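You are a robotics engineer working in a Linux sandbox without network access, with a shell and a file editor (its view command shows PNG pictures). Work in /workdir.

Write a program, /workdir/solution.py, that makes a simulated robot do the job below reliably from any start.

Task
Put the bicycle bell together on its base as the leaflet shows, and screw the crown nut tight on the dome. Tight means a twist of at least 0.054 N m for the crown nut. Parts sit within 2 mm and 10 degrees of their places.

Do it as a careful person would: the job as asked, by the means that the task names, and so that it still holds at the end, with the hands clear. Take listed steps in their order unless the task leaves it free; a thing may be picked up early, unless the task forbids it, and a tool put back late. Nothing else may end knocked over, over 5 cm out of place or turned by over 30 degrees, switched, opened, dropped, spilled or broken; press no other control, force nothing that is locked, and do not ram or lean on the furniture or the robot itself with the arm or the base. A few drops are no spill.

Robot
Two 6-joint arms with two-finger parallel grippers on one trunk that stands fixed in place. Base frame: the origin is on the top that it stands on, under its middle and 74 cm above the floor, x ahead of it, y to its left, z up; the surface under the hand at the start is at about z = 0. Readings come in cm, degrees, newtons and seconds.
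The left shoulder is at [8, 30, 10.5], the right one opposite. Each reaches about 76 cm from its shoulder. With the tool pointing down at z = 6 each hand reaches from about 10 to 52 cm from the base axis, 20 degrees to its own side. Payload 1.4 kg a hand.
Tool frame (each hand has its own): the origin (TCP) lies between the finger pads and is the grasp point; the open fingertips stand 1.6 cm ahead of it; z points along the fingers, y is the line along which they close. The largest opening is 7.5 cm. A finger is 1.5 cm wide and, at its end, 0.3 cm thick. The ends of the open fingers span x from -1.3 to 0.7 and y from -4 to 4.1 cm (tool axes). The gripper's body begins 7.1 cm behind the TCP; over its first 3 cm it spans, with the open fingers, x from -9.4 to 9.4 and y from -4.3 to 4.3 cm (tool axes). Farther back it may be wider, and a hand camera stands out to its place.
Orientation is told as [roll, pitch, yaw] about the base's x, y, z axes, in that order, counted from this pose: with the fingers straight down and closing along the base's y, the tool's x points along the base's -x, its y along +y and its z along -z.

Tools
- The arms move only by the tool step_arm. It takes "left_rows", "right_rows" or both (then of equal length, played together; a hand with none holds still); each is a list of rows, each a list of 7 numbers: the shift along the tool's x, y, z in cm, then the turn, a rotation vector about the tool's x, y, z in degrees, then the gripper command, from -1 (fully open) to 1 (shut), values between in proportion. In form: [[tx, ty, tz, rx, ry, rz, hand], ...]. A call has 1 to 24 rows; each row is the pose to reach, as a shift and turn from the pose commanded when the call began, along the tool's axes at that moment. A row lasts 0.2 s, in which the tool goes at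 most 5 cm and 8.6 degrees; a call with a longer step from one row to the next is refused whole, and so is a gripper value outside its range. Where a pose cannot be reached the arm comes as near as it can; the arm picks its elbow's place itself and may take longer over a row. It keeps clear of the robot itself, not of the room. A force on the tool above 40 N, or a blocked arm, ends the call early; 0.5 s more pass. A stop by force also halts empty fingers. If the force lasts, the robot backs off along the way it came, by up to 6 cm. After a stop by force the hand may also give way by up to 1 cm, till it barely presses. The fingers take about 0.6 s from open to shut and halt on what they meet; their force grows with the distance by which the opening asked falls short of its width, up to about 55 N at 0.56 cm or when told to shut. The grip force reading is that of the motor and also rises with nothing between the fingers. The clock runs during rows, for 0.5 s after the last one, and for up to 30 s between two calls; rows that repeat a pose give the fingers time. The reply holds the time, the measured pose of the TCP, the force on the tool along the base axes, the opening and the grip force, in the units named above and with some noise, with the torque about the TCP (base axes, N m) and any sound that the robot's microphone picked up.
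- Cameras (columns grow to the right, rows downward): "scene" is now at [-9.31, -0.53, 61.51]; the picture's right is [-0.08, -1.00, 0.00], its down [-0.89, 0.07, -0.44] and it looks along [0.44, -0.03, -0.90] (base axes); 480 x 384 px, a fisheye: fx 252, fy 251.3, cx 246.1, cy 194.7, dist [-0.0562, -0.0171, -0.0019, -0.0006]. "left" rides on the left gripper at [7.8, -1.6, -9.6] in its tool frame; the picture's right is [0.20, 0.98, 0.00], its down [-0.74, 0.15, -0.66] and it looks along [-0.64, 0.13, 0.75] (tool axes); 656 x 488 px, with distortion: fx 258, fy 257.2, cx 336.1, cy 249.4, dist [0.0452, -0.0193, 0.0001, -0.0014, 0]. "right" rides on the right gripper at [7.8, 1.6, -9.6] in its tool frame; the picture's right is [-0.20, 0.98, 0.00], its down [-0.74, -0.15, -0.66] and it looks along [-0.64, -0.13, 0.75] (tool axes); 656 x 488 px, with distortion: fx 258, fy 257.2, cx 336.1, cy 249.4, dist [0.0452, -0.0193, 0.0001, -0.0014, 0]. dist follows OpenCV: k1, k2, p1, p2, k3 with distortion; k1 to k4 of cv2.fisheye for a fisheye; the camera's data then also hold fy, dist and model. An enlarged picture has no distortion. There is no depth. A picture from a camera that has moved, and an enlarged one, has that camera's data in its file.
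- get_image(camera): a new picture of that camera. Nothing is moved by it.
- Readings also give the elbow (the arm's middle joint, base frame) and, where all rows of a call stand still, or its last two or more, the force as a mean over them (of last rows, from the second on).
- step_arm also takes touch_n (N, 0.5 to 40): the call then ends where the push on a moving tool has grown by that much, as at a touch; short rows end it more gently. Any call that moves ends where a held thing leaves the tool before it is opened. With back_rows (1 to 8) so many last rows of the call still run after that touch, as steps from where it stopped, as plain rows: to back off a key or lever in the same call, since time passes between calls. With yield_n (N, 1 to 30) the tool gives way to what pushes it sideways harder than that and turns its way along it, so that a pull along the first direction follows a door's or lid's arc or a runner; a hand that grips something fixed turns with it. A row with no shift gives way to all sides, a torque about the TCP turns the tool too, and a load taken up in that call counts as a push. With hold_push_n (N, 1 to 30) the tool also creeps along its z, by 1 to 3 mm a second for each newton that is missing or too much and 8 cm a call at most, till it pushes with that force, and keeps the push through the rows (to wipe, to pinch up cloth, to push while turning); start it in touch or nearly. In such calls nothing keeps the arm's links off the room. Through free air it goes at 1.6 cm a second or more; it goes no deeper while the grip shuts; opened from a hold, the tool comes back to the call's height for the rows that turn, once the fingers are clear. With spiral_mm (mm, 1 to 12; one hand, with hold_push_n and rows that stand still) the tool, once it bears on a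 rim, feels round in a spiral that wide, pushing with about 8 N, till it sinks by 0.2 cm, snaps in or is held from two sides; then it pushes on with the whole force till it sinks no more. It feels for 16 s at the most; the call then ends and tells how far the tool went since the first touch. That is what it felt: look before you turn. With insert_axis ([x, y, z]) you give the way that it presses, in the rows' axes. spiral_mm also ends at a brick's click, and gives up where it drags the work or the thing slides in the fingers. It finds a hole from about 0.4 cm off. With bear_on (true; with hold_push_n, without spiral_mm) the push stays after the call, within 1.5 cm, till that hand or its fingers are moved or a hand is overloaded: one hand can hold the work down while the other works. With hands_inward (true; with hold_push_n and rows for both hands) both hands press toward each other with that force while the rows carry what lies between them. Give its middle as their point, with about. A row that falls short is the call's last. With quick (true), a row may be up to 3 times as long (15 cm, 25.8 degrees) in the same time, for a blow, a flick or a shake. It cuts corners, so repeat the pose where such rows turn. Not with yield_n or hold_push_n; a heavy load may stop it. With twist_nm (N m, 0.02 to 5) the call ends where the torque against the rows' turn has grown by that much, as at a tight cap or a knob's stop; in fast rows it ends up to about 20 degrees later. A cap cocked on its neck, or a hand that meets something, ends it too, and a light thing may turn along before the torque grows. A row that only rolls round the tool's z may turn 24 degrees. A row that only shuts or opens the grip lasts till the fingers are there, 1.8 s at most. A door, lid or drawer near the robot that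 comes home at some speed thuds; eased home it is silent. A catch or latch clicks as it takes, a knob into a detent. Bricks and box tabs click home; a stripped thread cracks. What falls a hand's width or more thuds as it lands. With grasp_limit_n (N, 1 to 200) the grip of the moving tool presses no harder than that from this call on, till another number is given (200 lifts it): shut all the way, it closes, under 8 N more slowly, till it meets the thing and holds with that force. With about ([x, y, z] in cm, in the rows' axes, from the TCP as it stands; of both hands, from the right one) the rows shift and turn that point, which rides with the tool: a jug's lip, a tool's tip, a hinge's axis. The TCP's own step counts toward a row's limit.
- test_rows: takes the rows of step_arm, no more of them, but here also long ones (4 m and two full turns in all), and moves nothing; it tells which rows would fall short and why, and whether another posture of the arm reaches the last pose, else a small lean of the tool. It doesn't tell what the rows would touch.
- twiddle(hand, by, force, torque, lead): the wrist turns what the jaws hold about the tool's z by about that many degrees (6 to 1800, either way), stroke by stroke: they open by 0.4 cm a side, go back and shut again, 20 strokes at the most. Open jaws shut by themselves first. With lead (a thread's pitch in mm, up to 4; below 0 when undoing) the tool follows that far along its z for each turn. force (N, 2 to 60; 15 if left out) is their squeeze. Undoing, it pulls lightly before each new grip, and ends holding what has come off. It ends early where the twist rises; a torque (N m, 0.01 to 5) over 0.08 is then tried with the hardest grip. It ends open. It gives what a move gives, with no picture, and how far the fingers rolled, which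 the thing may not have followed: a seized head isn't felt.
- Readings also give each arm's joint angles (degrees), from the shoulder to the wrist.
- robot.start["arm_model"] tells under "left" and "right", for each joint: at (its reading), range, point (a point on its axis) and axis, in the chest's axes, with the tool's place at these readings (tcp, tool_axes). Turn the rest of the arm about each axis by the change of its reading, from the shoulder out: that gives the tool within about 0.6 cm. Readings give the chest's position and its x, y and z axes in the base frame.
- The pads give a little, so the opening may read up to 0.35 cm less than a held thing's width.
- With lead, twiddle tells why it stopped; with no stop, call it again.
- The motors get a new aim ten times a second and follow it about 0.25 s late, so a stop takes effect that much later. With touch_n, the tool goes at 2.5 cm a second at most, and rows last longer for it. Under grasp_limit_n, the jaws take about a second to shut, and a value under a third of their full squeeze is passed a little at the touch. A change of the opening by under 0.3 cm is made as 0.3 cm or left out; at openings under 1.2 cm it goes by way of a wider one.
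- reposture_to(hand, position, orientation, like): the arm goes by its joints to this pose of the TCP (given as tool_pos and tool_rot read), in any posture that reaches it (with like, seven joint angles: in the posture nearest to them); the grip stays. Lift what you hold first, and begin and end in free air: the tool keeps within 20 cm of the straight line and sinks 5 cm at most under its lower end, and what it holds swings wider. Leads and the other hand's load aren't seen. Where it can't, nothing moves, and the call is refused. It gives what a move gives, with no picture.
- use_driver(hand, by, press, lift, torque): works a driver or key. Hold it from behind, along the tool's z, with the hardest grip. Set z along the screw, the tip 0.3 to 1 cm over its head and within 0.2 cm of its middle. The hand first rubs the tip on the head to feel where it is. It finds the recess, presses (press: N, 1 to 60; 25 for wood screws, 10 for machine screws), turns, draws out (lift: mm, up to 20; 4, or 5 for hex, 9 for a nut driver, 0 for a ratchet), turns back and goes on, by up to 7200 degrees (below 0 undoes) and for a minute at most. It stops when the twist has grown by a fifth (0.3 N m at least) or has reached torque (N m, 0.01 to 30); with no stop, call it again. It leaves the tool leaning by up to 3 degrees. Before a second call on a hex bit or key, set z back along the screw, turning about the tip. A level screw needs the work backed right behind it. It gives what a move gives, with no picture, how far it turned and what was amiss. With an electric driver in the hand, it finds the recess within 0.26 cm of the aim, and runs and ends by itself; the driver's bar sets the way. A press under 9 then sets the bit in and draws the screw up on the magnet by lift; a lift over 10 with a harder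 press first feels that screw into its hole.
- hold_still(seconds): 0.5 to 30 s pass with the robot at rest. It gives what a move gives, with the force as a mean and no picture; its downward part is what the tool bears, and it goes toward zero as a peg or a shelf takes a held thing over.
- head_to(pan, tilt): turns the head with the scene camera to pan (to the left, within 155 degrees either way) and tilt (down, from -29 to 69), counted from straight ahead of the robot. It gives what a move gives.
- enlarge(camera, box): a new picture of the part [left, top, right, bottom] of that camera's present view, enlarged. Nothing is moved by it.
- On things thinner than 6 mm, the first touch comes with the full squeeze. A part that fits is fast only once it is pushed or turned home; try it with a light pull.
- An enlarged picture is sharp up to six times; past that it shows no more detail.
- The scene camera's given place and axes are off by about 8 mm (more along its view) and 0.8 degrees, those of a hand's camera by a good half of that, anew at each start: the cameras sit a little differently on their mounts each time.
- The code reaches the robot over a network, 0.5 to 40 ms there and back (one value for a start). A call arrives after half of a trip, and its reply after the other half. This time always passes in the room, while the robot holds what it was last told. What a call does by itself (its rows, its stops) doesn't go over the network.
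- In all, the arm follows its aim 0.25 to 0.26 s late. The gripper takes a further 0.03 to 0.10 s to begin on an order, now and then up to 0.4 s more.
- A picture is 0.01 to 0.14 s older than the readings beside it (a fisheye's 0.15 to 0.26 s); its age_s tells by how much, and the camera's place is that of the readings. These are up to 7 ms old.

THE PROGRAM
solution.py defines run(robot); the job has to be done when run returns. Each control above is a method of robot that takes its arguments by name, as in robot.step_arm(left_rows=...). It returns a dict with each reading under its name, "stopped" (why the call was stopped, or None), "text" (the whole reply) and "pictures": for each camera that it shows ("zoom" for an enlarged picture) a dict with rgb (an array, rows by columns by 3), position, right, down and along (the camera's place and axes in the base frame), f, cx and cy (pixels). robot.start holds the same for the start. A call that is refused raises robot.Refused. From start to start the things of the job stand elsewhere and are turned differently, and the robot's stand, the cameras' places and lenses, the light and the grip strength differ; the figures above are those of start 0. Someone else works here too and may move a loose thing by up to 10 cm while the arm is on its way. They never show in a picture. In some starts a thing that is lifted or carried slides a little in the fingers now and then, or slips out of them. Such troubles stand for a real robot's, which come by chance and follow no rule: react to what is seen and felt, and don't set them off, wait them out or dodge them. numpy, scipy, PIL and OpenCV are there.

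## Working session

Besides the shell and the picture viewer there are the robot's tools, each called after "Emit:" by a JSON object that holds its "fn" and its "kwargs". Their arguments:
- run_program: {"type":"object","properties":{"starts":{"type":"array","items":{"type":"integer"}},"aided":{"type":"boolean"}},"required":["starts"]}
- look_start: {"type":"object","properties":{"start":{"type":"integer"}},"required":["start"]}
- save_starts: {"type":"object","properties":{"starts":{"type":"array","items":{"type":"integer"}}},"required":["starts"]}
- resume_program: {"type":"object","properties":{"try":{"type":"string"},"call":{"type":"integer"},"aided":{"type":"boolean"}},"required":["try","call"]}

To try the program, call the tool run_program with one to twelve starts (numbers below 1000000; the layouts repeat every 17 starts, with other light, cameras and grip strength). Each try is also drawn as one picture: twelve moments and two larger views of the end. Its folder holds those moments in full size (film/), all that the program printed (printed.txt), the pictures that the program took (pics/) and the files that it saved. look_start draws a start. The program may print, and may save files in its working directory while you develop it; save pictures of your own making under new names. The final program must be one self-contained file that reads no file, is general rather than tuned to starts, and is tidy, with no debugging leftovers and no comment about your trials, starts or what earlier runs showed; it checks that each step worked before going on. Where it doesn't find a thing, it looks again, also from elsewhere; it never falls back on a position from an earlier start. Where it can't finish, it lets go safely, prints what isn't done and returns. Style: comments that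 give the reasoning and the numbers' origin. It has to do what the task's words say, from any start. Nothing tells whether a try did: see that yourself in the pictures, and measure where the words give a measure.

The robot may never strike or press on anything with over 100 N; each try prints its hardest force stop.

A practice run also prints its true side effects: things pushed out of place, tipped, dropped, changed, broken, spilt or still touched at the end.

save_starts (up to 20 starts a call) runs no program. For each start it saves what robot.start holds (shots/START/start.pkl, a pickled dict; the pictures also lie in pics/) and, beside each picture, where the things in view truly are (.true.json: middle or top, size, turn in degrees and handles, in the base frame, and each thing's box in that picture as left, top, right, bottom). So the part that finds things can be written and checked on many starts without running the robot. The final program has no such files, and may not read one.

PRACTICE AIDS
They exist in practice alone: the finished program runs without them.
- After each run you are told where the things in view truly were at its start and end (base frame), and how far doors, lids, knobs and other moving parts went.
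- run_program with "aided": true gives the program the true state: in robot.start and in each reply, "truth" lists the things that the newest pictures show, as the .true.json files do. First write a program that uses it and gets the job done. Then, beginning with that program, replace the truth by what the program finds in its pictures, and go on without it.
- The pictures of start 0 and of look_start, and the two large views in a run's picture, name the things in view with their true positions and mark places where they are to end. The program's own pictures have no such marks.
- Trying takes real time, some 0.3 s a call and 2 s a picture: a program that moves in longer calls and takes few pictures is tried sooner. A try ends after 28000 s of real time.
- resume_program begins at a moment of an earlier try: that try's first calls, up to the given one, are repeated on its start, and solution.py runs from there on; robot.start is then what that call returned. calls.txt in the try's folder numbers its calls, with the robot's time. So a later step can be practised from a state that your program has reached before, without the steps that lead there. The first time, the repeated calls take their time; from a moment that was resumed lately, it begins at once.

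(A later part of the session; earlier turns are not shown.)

View /tmp/m.png

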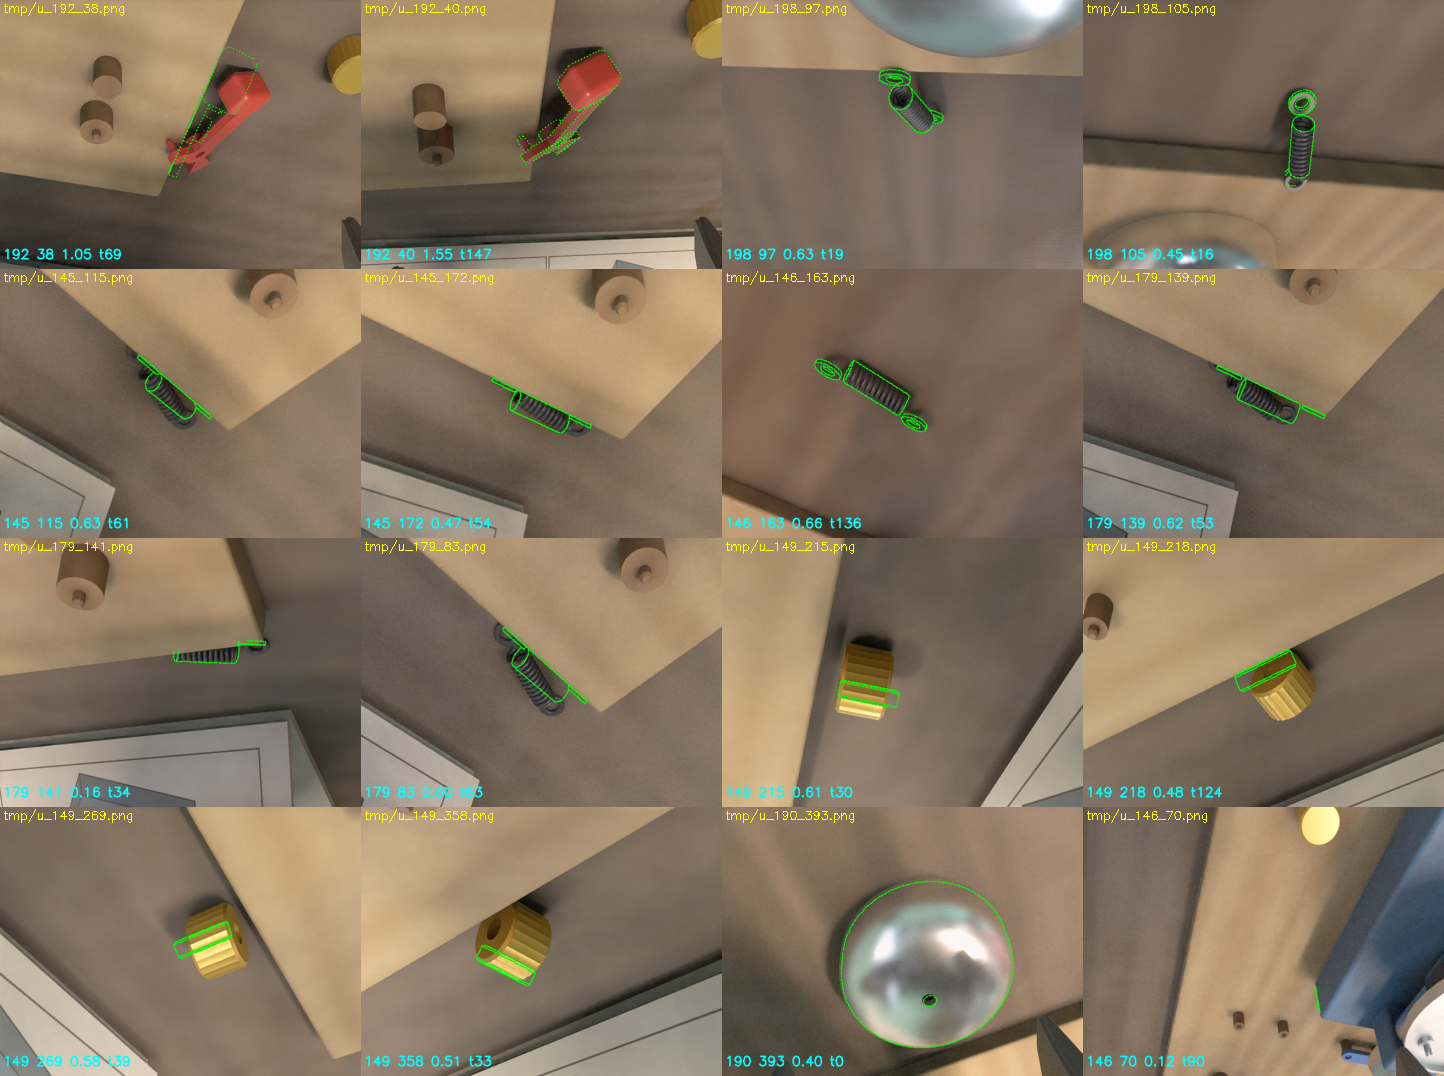

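```bash
cd /workdir; wc -l src/*.py; ls dev; cat dev/build.sh; cat dev/x3.py
```

```text
   229 src/10_geom.py
   126 src/20_shapes.py
    93 src/25_parts.py
   280 src/30_vision.py
   172 src/35_find.py
   274 src/40_arm.py
   140 src/50_room.py
   209 src/55_plan.py
   517 src/58_place.py
   461 src/60_job.py
  2501 total
a4.py
a7.pkl
a7.py
a7b.py
a7c.py
a7d.py
all020.pkl
base2.pkl
baseT.pkl
build.sh
c_base.py
c_base2.py
c_dome.py
c_finger.py
c_finger2.py
c_more.py
c_parts.py
c_pegs.py
calib.py
calib2.py
e1.py
e2.py
e3.py
e4.py
e5.py
ed.py
env.py
f1.py
f2.py
f3.py
f4.py
f5.py
fake.py
far.pkl
finger.pkl
finger2.pkl
g1.py
g2.py
g3.py
g4.py
g5.py
g6.py
h1.py
h2.py
h3.py
h4.py
h5.py
h6.py
h7.py
h8.py
i1.py
i2.py
i3.py
i4.py
j1.py
j2.py
k1.py
k2.py
k3.py
kin.py
lc.sh
lg.sh
lib0.py
old_vision.py
s1.py
s2.py
s3.py
s4.py
sc_b.pkl
sol013.py
springref.pkl
springs.pkl
src_013
src_020
src_026
src_028
src_029
src_before_job
t1.py
t1b.py
t2.py
t3.py
tools.py
trail.py
trail2.py
x0.py
x1.py
x2.py
x3.py
x4.py
x5.py
x6.py
x7.py
#!/bin/bash
# dev/build.sh extra... : solution.py = src + extras
cd /workdir; cat src/*.py > solution.py; for f in "$@"; do echo >> solution.py; cat dev/$f.py >> solution.py; done; python3 -m py_compile solution.py && wc -l solution.py
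import pickle,time
np.set_printoptions(precision=2,suppress=True,linewidth=200)
LOGF=open('log.txt','w'); NN=[0]; SIGHTS=open('sights.pkl','wb'); TRAIL=[]
def log(*a): print(*a,file=LOGF,flush=True)
def bgr(pic,gamma=.7): return np.clip((pic.rgb/255)**gamma*255,0,255).astype(np.uint8)[:,:,::-1].copy()
def rpy_of(T): return Rotation.from_matrix(T[:3,:3]@FINGERS_DOWN).as_euler('xyz',degrees=True).round(0)
_read=Arm.read
def _read2(self,reply):
    _read(self,reply); TRAIL.append((self.side,self.angles.copy(),reply.get('time_s',0)))
    if 'sound' in reply['text']: log('SOUND',[l for l in reply['text'].split('\n') if 'sound' in l])
Arm.read=_read2
def note(*w):
    if len(w)>2 and isinstance(w[2],Fit):
        f=w[2]; NN[0]+=1; log(f'#{NN[0]} t{TRAIL[-1][2]:.0f} c{time.process_time():.0f}',w[0],w[1],f'sup {f.support:.2f} n {f.count}',offset(w[3],f.T))
        if len(w)>7:
            a=w[7]; pickle.dump((a.side,a.angles,a.tool,f.T,w[3],f.covariance,f.support,TRAIL[:]),SIGHTS); SIGHTS.flush(); del TRAIL[:-1]
        if len(w)>4 and (w[0]!='base' or f.support<.6) and not (w[0]=='watch' and f.support>.7 and NN[0]%4):
            for k,pic in enumerate(w[4]):
                im=bgr(pic); P=visible_edges(pic,w[5],f.T,w[6],250)[2]
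                for u in np.round(pic.pixels(apply(f.T,P))).astype(int): im[u[1],u[0]]=(0,255,0)
                cv2.imwrite(f'n{NN[0]:03d}_{k}.jpg',im,[1,90])
            pickle.dump(([(p.camera,p.f,p.centre,p.cast) for p in w[4]],w[1],f.T,w[3]),open(f'n{NN[0]:03d}.pkl','wb'))
    elif w[0]=='PLAN':
        h=w[2]; log('PLAN',w[1],h.arm.side,f'm{h.merit:.2f} sl{w[3]} pl{h.play:.2f} as{h.aside:.2f}',h.start[:3,3],f't{tilt_of(h.start):.0f}',rpy_of(h.start@inv(h.held)),'TURN' if h.goal is None else rpy_of(h.goal@inv(h.held)),apply(inv(h.held),(0.06,0,TIP)))
    elif w[0]=='stopped': log('stopped',[l for l in w[1].split('\n') if not l.startswith(('left_','right_','chest','head'))])
    elif w[0]=='oracle':
        if 'fall short' in w[1]: log('oracle',w[1].replace('\n','; ')[:400])
    elif w[0]=='lag':
        if norm(w[1][:3])>.4 or norm(w[1][3:])>1.5: log(*w)
    elif w[0]=='ribs': pass
    else: log(*w)
def truth(robot,name): return ([t for t in robot.start['truth'] if t['name']==name]+[None])[0]
```

```bash
cd /workdir; cat src/10_geom.py src/20_shapes.py src/25_parts.py
```

```text
from functools import partial
from itertools import islice, product

import cv2
import numpy as np
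from scipy.ndimage import maximum_filter
from scipy.spatial import ConvexHull, cKDTree
from scipy.spatial.transform import Rotation

# ----------------------------------------------------------------------------------------------
# Poses. Lengths are in cm and angles in degrees; a pose is a 4 x 4 matrix.
# ----------------------------------------------------------------------------------------------

UP = np.array([0.0, 0.0, 1.0])
FINGERS_DOWN = np.diag([-1.0, 1.0, -1.0])  # the tool's axes at roll = pitch = yaw = 0
inv = np.linalg.inv
norm = np.linalg.norm


def unit(v):
    return v / np.maximum(norm(v, axis=-1, keepdims=True), 1e-12)


def rotmat(vector):
    return cv2.Rodrigues(np.radians(np.array(vector, float)))[0]


def rotvec(matrix):
    return Rotation.from_matrix(matrix[:3, :3]).as_rotvec(degrees=True)


def pose(place=(0, 0, 0), turn=(0, 0, 0)):
    """A pose from a place and either a rotation vector or a rotation matrix."""
    T = np.eye(4)
    T[:3, :3] = turn if np.ndim(turn) == 2 else rotmat(turn)
    T[:3, 3] = place
    return T


def level(x, y, z, yaw=0.0):
    return pose((x, y, z), (0, 0, yaw))


def apply(T, points):
    return np.asarray(points, float) @ T[:3, :3].T + T[:3, 3]


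def shifted(T, shift):
    return pose(shift) @ T


def turned(T, pivot, turn):
    """The pose turned about a point; both the point and the turn are in its own axes."""
    return T @ pose(pivot, turn) @ pose(-np.asarray(pivot))


def swung(T, pivot, turn):
    """The same, with the point and the turn in the room's axes."""
    return pose(pivot, turn) @ pose(-np.asarray(pivot)) @ T


def offset(A, B):
    """The shift and turn that take pose A to pose B, in A's axes."""
    D = inv(A) @ B
    return np.r_[D[:3, 3], rotvec(D)]


def yaw_of(T):
    return np.degrees(np.arctan2(T[..., 1, 0] - T[..., 0, 1], T[..., 0, 0] + T[..., 1, 1]))


def bearing(vector):
    return np.degrees(np.arctan2(vector[1], vector[0]))


def tilt_of(T):
    return np.degrees(np.arccos(np.clip(T[2, 2], -1, 1)))


def angle_between(a, b):
    return np.degrees(np.arccos(np.clip((unit(a) * unit(b)).sum(-1), -1, 1)))


def turn_between(a, b):
    """The shortest turn, as a rotation vector, that takes direction a to direction b."""
    axis = np.cross(a, b)
    return angle_between(a, b) * unit(axis if norm(axis) > 1e-6 else np.cross(a, (0.0, 1.0, 0.0)))


def wrap(angle, period=360.0):
    return (angle + period / 2) % period - period / 2


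def hand_pose(place, yaw=0.0, pitch=0.0, roll=0.0):
    """A pose of the tool; at pitch below 0 the fingers point away from the camera's side."""
    return pose(place, Rotation.from_euler("xyz", (roll, pitch, yaw), degrees=True).as_matrix() @ FINGERS_DOWN)


def thinned(points, spacing):
    """One point from each cube of that size: the highest."""
    points = points[np.argsort(-points[:, 2])]
    cubes = np.floor(points / spacing).astype(np.int64) @ np.array([1, 1 << 20, 1 << 40])
    return points[np.unique(cubes, return_index=True)[1]]


# ----------------------------------------------------------------------------------------------
# Solids: meshes that know which of their edges show in a picture.
# ----------------------------------------------------------------------------------------------

class Solid:
    """Triangles, which hide what lies behind them, and edges with the normals of their two faces."""

    FIELDS = ("triangles", "ends", "normals", "sharp")

    def __init__(self, triangles, ends, normals, sharp):
        self.triangles, self.ends, self.normals, self.sharp = triangles, ends, normals, sharp

    def __add__(self, other):
        return Solid(*(np.concatenate([getattr(self, k), getattr(other, k)]) for k in self.FIELDS))

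    def at(self, T):
        return Solid(apply(T, self.triangles), apply(T, self.ends), self.normals @ T[:3, :3].T, self.sharp)

    def middle(self):
        return (self.triangles.min((0, 1)) + self.triangles.max((0, 1))) / 2

    def size(self):
        return np.ptp(self.triangles, axis=(0, 1)).max()

    def dots(self, spacing):
        """Points all over the surface, about that far apart."""
        sides = norm(self.triangles - np.roll(self.triangles, 1, 1), axis=2).max(1)
        splits, dots = np.ceil(sides / spacing + 1e-6).astype(int), []
        for n in np.unique(splits):
            shares = np.array([(i, j, n - i - j) for i in range(n + 1) for j in range(n + 1 - i)]) / n
            dots.append((shares @ self.triangles[splits == n]).reshape(-1, 3))
        return thinned(np.concatenate(dots), spacing)

    def mute(self):
        """The same solid as a mere screen, whose own edges aren't looked for."""
        return Solid(self.triangles, self.ends[:0], self.normals[:0], self.sharp[:0])

    def markings(self):
        """The same solid with only those edges that are drawn on its faces."""
        drawn = (self.normals[:, 0] == self.normals[:, 1]).all(1)
        return Solid(self.triangles, self.ends[drawn], self.normals[drawn], self.sharp[drawn])


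def loft(rings, hollow=False, crease=33.0):
    """A skin over rings of points (anticlockwise, from the bottom up); capped unless it closes on itself.

    Faces that meet at more than `crease` degrees make a sharp edge; other edges show only as outline.
    """
    rings = np.array(rings, float)
    if hollow:
        rings = np.concatenate([rings, rings[:1]])
    else:
        middles = np.broadcast_to(rings.mean(1, keepdims=True), rings.shape)
        rings = np.concatenate([middles[:1], rings, middles[-1:]])
    beside = np.roll(rings, -1, 1)
    a, b, c, d = rings[:-1], beside[:-1], beside[1:], rings[1:]
    faces = unit(np.cross(c - a, d - b))
    triangles = np.concatenate([np.stack(t, 2).reshape(-1, 3, 3) for t in ((a, b, c), (a, c, d))])
    ends = np.concatenate([np.stack(e, 2).reshape(-1, 2, 3) for e in ((a, b), (a, d))])
    normals = np.concatenate([np.stack([faces, np.roll(faces, 1, k)], 2).reshape(-1, 2, 3) for k in (0, 1)])
    bend = (normals[:, 0] * normals[:, 1]).sum(1)
    keep = (norm(ends[:, 0] - ends[:, 1], axis=1) > 1e-6) & (bend < 1 - 1e-9)
    return Solid(triangles, ends[keep], normals[keep], bend[keep] < np.cos(np.radians(crease)))


def circle(radius, centre=(0, 0), n=24, span=None):
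    t = np.radians(np.linspace(*span, n) if span else np.arange(n) * 360.0 / n)
    return np.c_[np.cos(t), np.sin(t)] * radius + centre


def at_height(outline, z):
    return np.c_[outline, np.full(len(outline), z)]


def prism(outline, bottom, top):
    return loft([at_height(outline, bottom), at_height(outline, top)])


def lathe(profile, centre=(0, 0), n=24, **how):
    """A turned solid; the profile lists (radius, height)."""
    return loft([at_height(circle(r, centre, n), z) for r, z in profile], **how)


def pin(centre, radius, bottom, top, chamfer):
    return lathe([(radius, bottom), (radius, top - chamfer), (radius - chamfer, top)], centre, 20)


def capsule(start, end, radius):
    """The outline of a bar with round ends whose centres lie on the x axis."""
    return np.r_[circle(radius, (end, 0), 11, (-90, 90)), circle(radius, (start, 0), 11, (90, 270))]


def block(low, high):
    return prism(np.array([low[:2], (high[0], low[1]), high[:2], (low[0], high[1])]), low[2], high[2])


def tube(start, end, radius):
    return lathe([(radius, 0), (radius, norm(end - start))], n=8).at(pose(start, turn_between(UP, end - start)))


def rounded_box(low, high, radius):
    rings = []
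    for slope in (-90, -60, -30, -0.01, 0.01, 30, 60, 90):
        r = max(radius * np.cos(np.radians(slope)), 1e-3)
        z = (high[2] - radius if slope > 0 else low[2] + radius) + radius * np.sin(np.radians(slope))
        x0, y0, x1, y1 = low[0] + radius, low[1] + radius, high[0] - radius, high[1] - radius
        corners = enumerate([(x1, y1), (x0, y1), (x0, y0), (x1, y0)])
        rings.append(at_height(np.concatenate([circle(r, c, 4, (90 * k, 90 * k + 90)) for k, c in corners]), z))
    return loft(rings, crease=60.0)


def marking(outline, z, side=1.0):
    """A closed line on a level face, such as a hole's rim; side -1 puts it on an underside."""
    points = at_height(outline, z)
    normals = np.broadcast_to(UP * side, (len(points), 2, 3))
    ends = np.stack([points, np.roll(points, -1, 0)], 1)
    return Solid(np.zeros((0, 3, 3)), ends, normals, np.ones(len(points), bool))


def cog(count, root, tip, foot, crest, phase=0.0, pitch=None):
    """The outline of `count` teeth, `foot` wide at the root radius and `crest` wide at the tip radius."""
    tooth = np.array([(root, -foot / 2), (tip, -crest / 2), (tip, crest / 2), (root, foot / 2)])
    angles = phase + (pitch or 360.0 / count) * np.arange(count)
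    return np.concatenate([tooth @ rotmat((0, 0, a))[:2, :2].T for a in angles])


# ----------------------------------------------------------------------------------------------
# The bell. Sizes were measured from close-ups of the parts. The base's frame has its origin where
# the post meets the cup's floor, x away from the lever's gap and z up; a part's frame has its origin
# on its underside.
# ----------------------------------------------------------------------------------------------

LEVER_PIN, GEAR_PIN, SPRING_PIN = np.array([(-1.3, 0.0), (0.3, -1.38), (1.3, 1.4)])
LEVER_HOOK = np.array([0.1, 1.0])  # the lever's own pin for the spring, from its hub
SPRING_EYE, LINK_EYE, RING_PIN, ROTOR_DECK = 1.266, 1.0565, 1.6, 1.3  # holes and pins from their part's middle
COIL_RADIUS, COIL_PITCH = 0.288, 0.143
PIN_TOP, HOOK_TOP, SHOULDER, POST_TOP = 0.94, 0.75, 2.35, 3.3
DOME_SEAT, NUT_SEAT, THREAD_TOP = 0.5, 2.62, 3.11  # heights of undersides; the last is the nut's where it meets the thread
BOARD_TOP, TABLE_TOP = -6.2, -7.1
BOARD_HALF, PLINTH = np.array([10.0, 16.5]), np.array([3.8, 4.8, -3.6])  # the plinth's half sizes and its top
PEGS = [(-6.2, -8.5, 0.4, 0.8), (-6.2, -13.5, 0.4, 0.8), (-2.05, 8.5, 0.25, 0.8), (0.05, 8.5, 0.25, 0.8),
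        (-1.0, 13.5, 0.35, 0.6), (6.5, 13.5, 0.35, 0.8), (4.7, 13.5, 0.3, 0.8), (4.3, 8.0, 0.25, 1.1),
        (6.9, 8.0, 0.25, 1.1), (-6.2, 11.0, 0.45, 1.1)]  # x, y, radius, height

# Sections of a finger: z in the tool's axes, x of its slanting back, and how far its inner and outer
# faces lie outside half the opening. Its front is straight, at x = FRONT.
FINGER = np.array([(-6.7, -9.4, 0.4, 3.0), (-5.0, -9.4, 0.3, 3.0), (-4.1, -6.3, 0.25, 2.2), (-3.0, -4.65, 0.2, 1.53),
                   (-1.1, -2.97, 0.074, 0.761), (1.45, -0.76, 0.0, 0.318), (1.6, -0.44, 0.0, 0.263)])
FRONT, TIP = 0.57, 1.6


def base_solid():
    arc = (-148.0, 158.0)  # the rim leaves a gap for the lever
    section = ((2.575, -0.2), (2.575, 0.35), (2.7, 0.35), (2.7, -0.2))
    solid = loft(np.stack([at_height(circle(r, n=42, span=arc), z) for r, z in section], 1))
    solid += prism(np.r_[circle(2.575, n=42, span=arc), circle(2.7, n=8, span=(arc[1], arc[0] + 360))], -0.2, 0)
    solid += lathe([(0.25, 0), (0.25, SHOULDER)], n=20) + pin((0, 0), 0.195, SHOULDER, POST_TOP, 0.095)
    solid += pin(LEVER_PIN, 0.18, 0, PIN_TOP, 0.07) + pin(GEAR_PIN, 0.18, 0, PIN_TOP, 0.07)
    solid += lathe([(0.3, 0), (0.3, 0.255)], SPRING_PIN, 20) + pin(SPRING_PIN, 0.125, 0.255, HOOK_TOP, 0.055)
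    solid += rounded_box((*-PLINTH[:2], BOARD_TOP), PLINTH, 0.2)
    for y in (-3.6, 3.6):
        solid += rounded_box((-1.4, y - 0.6, -4.0), (1.4, y + 0.6, -0.6), 0.2)
    bar = lathe([(0.99, -5.6), (1.11, -5.48), (1.11, 5.48), (0.99, 5.6)], n=32)
    return solid + bar.at(pose((0, 0, -2.0), (90, 0, 0)))


def lever_solid():
    t = 0.256
    solid = block((-2.3, -0.404, 0), (-0.1, 0.404, t)) + marking(circle(0.195), 0, -1)
    solid += rounded_box((-3.1, -0.7, 0), (-2.19, 0.7, 1.0), 0.2) + lathe([(0.556, 0), (0.556, t + 0.001)])
    solid += lathe([(0.195, t), (0.397, t), (0.397, 0.563), (0.195, 0.563)], hollow=True)
    solid += prism(capsule(0, norm(LEVER_HOOK), 0.303), 0, t).at(level(0, 0, 0, bearing(LEVER_HOOK)))
    solid += pin(LEVER_HOOK, 0.125, t, HOOK_TOP, 0.055)
    return solid + prism(np.r_[[(0, 0)], cog(5, 1.58, 1.7, 0.15, 0.06, -57.3, 7.6)[1:-1]], 0, t)


def spring_solid():
    solid = lathe([(COIL_RADIUS, -0.811), (COIL_RADIUS, 0.811)], n=16).at(pose((0, 0, COIL_RADIUS), (0, 90, 0)))
    for x in (-SPRING_EYE, SPRING_EYE):
        solid += lathe([(0.186, 0), (0.344, 0), (0.344, 0.087), (0.186, 0.087)], (x, 0), hollow=True)
    return solid


def gear_solid():
    wheel = prism(cog(26, 0.843, 0.963, 0.13, 0.06), 0.28, 0.6) + marking(circle(0.195), 0.6)
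    return wheel + lathe([(0.45, 0), (0.45, 0.28)]).mute() + marking(circle(0.195), 0, -1)


def link_solid():
    solid = prism(capsule(-LINK_EYE, LINK_EYE, 0.384), 0, 0.325)
    for x in (-LINK_EYE, LINK_EYE):
        solid += marking(circle(0.198, (x, 0)), 0.325) + marking(circle(0.198, (x, 0)), 0, -1)
    return solid


def rotor_solid():
    solid = prism(capsule(-RING_PIN, RING_PIN, 0.548), 0.995, ROTOR_DECK) + marking(circle(0.267), ROTOR_DECK)
    for x in (-RING_PIN, RING_PIN):
        solid += pin((x, 0), 0.165, ROTOR_DECK, 1.896, 0.074)
    return solid + lathe([(0.5, 0), (0.5, 0.995)]).mute() + marking(circle(0.267), 0, -1)


def ring_solid():
    profile = [(0.296, 0), (0.61, 0), (0.652, 0.042), (0.652, 0.315), (0.61, 0.357), (0.296, 0.357),
               (0.243, 0.304), (0.243, 0.053)]
    return lathe(profile, n=32, hollow=True)


def dome_solid():
    slope = np.radians(np.linspace(0, 86, 12))
    cap = zip(2.912 * np.cos(slope) ** 0.604, 0.88 + 1.257 * np.sin(slope) ** 1.03)
    return lathe([(2.912, 0), *cap], n=40) + marking(circle(0.221), 2.139)


def nut_solid():
    return lathe([(0.654, 0), (0.694, 0.04), (0.694, 0.937), (0.632, 1.0)], n=32) + marking(circle(0.235), 0, -1)


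def board_solid():
    """The board in the base's frame, with the pegs on which the kit's parts are laid out."""
    solid = block((*-BOARD_HALF, TABLE_TOP), (*BOARD_HALF, BOARD_TOP))
    for x, y, radius, top in PEGS:
        solid += lathe([(radius, BOARD_TOP), (radius, BOARD_TOP + top)], (x, y), 10).mute()
    return solid


def fingers(width, reach=-3.0):
    """Both fingers in the tool's axes. Only edges that come nearer the tips than `reach` are known closely."""
    solids = []
    for side in (1, -1):
        rings = [(np.array([(FRONT, width / 2 + inner, z), (FRONT, width / 2 + outer, z), (back, width / 2 + outer, z),
                            (back, width / 2 + inner, z)]) * (1, side, 1))[::side] for z, back, inner, outer in FINGER]
        finger = loft(rings, crease=100.0)
        known = finger.ends[:, :, 2].max(1) > reach
        solids.append(Solid(finger.triangles, finger.ends[known], finger.normals[known], finger.sharp[known]))
    return solids[0] + solids[1]


BASE, BOARD = base_solid(), board_solid()
# As a screen the board counts 0.1 cm smaller, so that it doesn't hide the edges of what touches it.
SLAB = block((*(0.1 - BOARD_HALF), TABLE_TOP), (*(BOARD_HALF - 0.1), BOARD_TOP - 0.1))
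# The leaflet is an A3 sheet that leans back by 30 degrees; its frame has its origin below its lower edge.
LEAFLET = block((0, -21, -0.1), (30, 21, 0)).at(pose((0, 0, 0.4), (0, -60, 0)))
# The head's mast stands on the origin: a drum, a square block, a neck, and a pole that leans back.
MAST = lathe([(4.97, 0), (4.97, 4.5)], n=32) + (block((-3.3, -3.3, 4.5), (3.3, 3.3, 6.3)) + lathe([(3.2, 6.3), (3.2, 10.5)])
                                                + tube(10.5 * UP, np.array([-7.0, 0, 30]), 1.8)).mute()
# Boxes around the gripper's body and around the camera on its stalk, in the tool's axes, as the other hand sees them.
BODY = np.array([[(-9.4, -4.4, -15.0), (1.0, 4.4, -6.0)], [(1.0, -3.8, -12.8), (10.5, 3.8, -8.9)]])
PALM = block((-9.4, -4.4, -12.0), BODY[0, 1])  # as much of the body as its own camera sees
ARM_RADIUS = 5.0

# Colours, as bounds on log(red / green), log(blue / green) and the log of the brightness over that of
# the surroundings. The board's wood has these values; the table's are about (0.2, -0.2).
WOOD = (0.235, -0.36)
RED, BLUE = [(0.55, -9, -9), (9, 9, 9)], [(-9, 0.08, -9), (-0.06, 9, 9)]
BRASS, CREAM = [(-0.1, -9, -9), (0.55, -0.48, 9)], [(-0.08, -0.27, 0.15), (0.2, 0.08, 9)]
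BLACK, GREY = [(-0.15, -0.3, -9), (0.24, 0.2, -0.2)], [(-0.2, -0.13, -9), (0.14, 0.3, 0.05)]
CHROME = [(-9, -0.15, -0.2), (0.11, 9, 9)]
TAKE_PLAY, RELEASE_PLAY = 0.7, 0.4  # how much wider than a part the fingers are before and after holding it
CARRY_FORCE = 20  # N: ample for parts of a few grams, and a third of the full squeeze


class Part:
    """A part, the ways it can lie, and the ways to hold it and to put it in.

    spins: how many turns about its z leave it looking the same; two_faced: so does turning it over.
    holds: (point between the pads, yaw of the hand, width, rolls of the hand) in the part's frame.
    depths: how far the fingertips may pass that point, the best one first.
    holes: where its holes lie. rise: how far above its seat it meets the pins' tops.
    drop: how far above its seat it is let go, so that the fingertips stay off what lies below.
    roll: by how many degrees it may be rolled about its x and still go onto its pins.
    """

    def __init__(self, name, solid, colour, spins, holds, depths, holes, rise, drop, two_faced=False, roll=0.0):
        self.name, self.solid, self.colour, self.rise, self.drop, self.roll = name, solid, colour, rise, drop, roll
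        self.middle, self.size, self.round, self.two_faced = solid.middle(), solid.size(), spins > 2, two_faced
        self.holes = at_height(np.array(holes, float), 0.0)
        self.spins = np.array([level(0, 0, 0, 360.0 * k / spins) for k in range(spins)])
        self.dots = solid.dots(0.1 if self.size < 5 else 0.25)
        self.girth = 0.85 * np.sqrt(np.ptp(self.dots, axis=0)[:2].prod())
        grips, hull = [], thinned(self.dots, 0.2)
        for rank, (point, yaw, width, rolls) in enumerate(holds):
            for roll, depth, pitch in product(rolls, depths, range(-180, 180, 5)):
                # The flat end of a finger has its middle 0.06 from the TCP.
                grip = hand_pose(point, yaw, pitch, roll) @ pose((-0.06, 0, depth - TIP))
                if hand_gap(apply(inv(grip), hull), width + 0.4, width + TAKE_PLAY, 7.0).min() > 0:
                    grips.append((grip, width, 0.1 * rank + 0.02 * abs(roll) + 2.0 * (depths[0] - depth)))
        self.grips, self.widths, self.flaws = map(np.array, zip(*grips))
        # It can rest on those faces of its hull that its centre lies over.
        planes = ConvexHull(np.unique(solid.triangles.reshape(-1, 3), axis=0) - self.dots.mean(0)).equations
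        planes = planes[np.argsort(-planes[:, 3])]
        stable = np.array([(planes[:, :3] @ (-p[3] * p[:3]) + planes[:, 3]).max() < 1e-4 for p in planes])
        self.rests = self.unlike([UP, *-planes[stable, :3]], 25)
        self.sides = self.unlike([rotmat((*turn, 0)) @ UP for tilt in range(0, 181, 15) for turn in circle(tilt, n=72)], 14)

    def unlike(self, directions, apart):
        """Of directions in the part's frame, those that differ by over so many degrees from all before them."""
        kept = []
        for direction in directions:
            alike = self.spins[:, None, :3, :3] @ direction
            if (direction[2] > -0.1 or not self.two_faced) and (not kept or angle_between(alike, kept).min() > apart):
                kept.append(unit(direction))
        return kept

    def lying(self, up, yaws=None):
        """Its poses with that direction of its own up, its middle over the origin and its lowest point at z = 0."""
        T = pose(turn=turn_between(up, UP)) @ pose(-self.middle)
        if yaws is None:
            period = 360.0 / len(self.spins) if abs(up[2]) > 0.99 else 360.0
            yaws = np.arange(0, period, min(10.0, period / 3))
        return np.array([level(0, 0, -apply(T, self.dots)[:, 2].min(), yaw) @ T for yaw in yaws])

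    def like(self, T, other):
        """The pose that looks the same as T and is turned the least from the other one."""
        if self.round:
            return T @ level(0, 0, 0, yaw_of(inv(T) @ other))
        options = T @ self.spins
        return options[np.einsum("nij,ij->n", options[:, :3, :3], other[:3, :3]).argmax()]


def kit():
    """The parts in the leaflet's order."""
    centre, square, rolls = [(0, 0)], [0], (0, 6, -6, 11, -11)
    pad = [((-2.645, 0, z), yaw + half, width, square) for z, yaw, width in ((0.5, 0, 1.4), (0.7, 90, 0.91))
           for half in (0, 180)]
    coil = [((x, 0, 0.3), 0, 0.58, rolls) for x in (0, 0.3, -0.3, 0.6, -0.6, 0.9, -0.9)]
    return [
        Part("thumb lever", lever_solid(), RED, 1, pad, (0.38, 0.2), centre, PIN_TOP, 0.08),
        Part("lever spring", spring_solid(), BLACK, 2, coil + [((0, 0, 0.1), 90, 3.22, square)], (0.18, 0.12),
             [(-SPRING_EYE, 0), (SPRING_EYE, 0)], HOOK_TOP - 0.255, 0.08, roll=16.0),
        Part("double gear", gear_solid(), CREAM, 26, [((0, 0, 0.45), 0, 1.8, square)], (0.2, 0.12), centre, PIN_TOP, 0.12),
        Part("keeper link", link_solid(), BLUE, 2,
             [((0, y, 0.16), 90, 2.88, square) for y in (0, 0.22, -0.22)]
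             + [((x, 0, 0.16), 0, 0.77, square) for x in (0.9, -0.9)], (0.2, 0.12),
             [(-LINK_EYE, 0), (LINK_EYE, 0)], PIN_TOP - 0.6, 0.12, two_faced=True),
        Part("rotor arm", rotor_solid(), GREY, 2, [((0, 0, 1.15), 0, 1.11, square), ((0, 0, 1.15), 90, 4.31, square)],
             (0.3, 0.15), centre, POST_TOP, 0.2),
        *[Part(name, ring_solid(), BRASS, 24, [((0, 0, 0.18), 0, 1.3, square)], (0.22, 0.12), centre, 0.6, 0.15,
               two_faced=True) for name in ("first striker ring", "second striker ring")],
        Part("bell dome", dome_solid(), CHROME, 24, [((0, 0, 0.55), 0, 5.8, square)], (0.38, 0.25), centre, 0.9, 0.1),
        Part("crown nut", nut_solid(), BRASS, 24, [((0, 0, 0.55), 0, 1.42, square)], (0.38, 0.25), centre,
             POST_TOP - NUT_SEAT, THREAD_TOP - NUT_SEAT),
    ]
```

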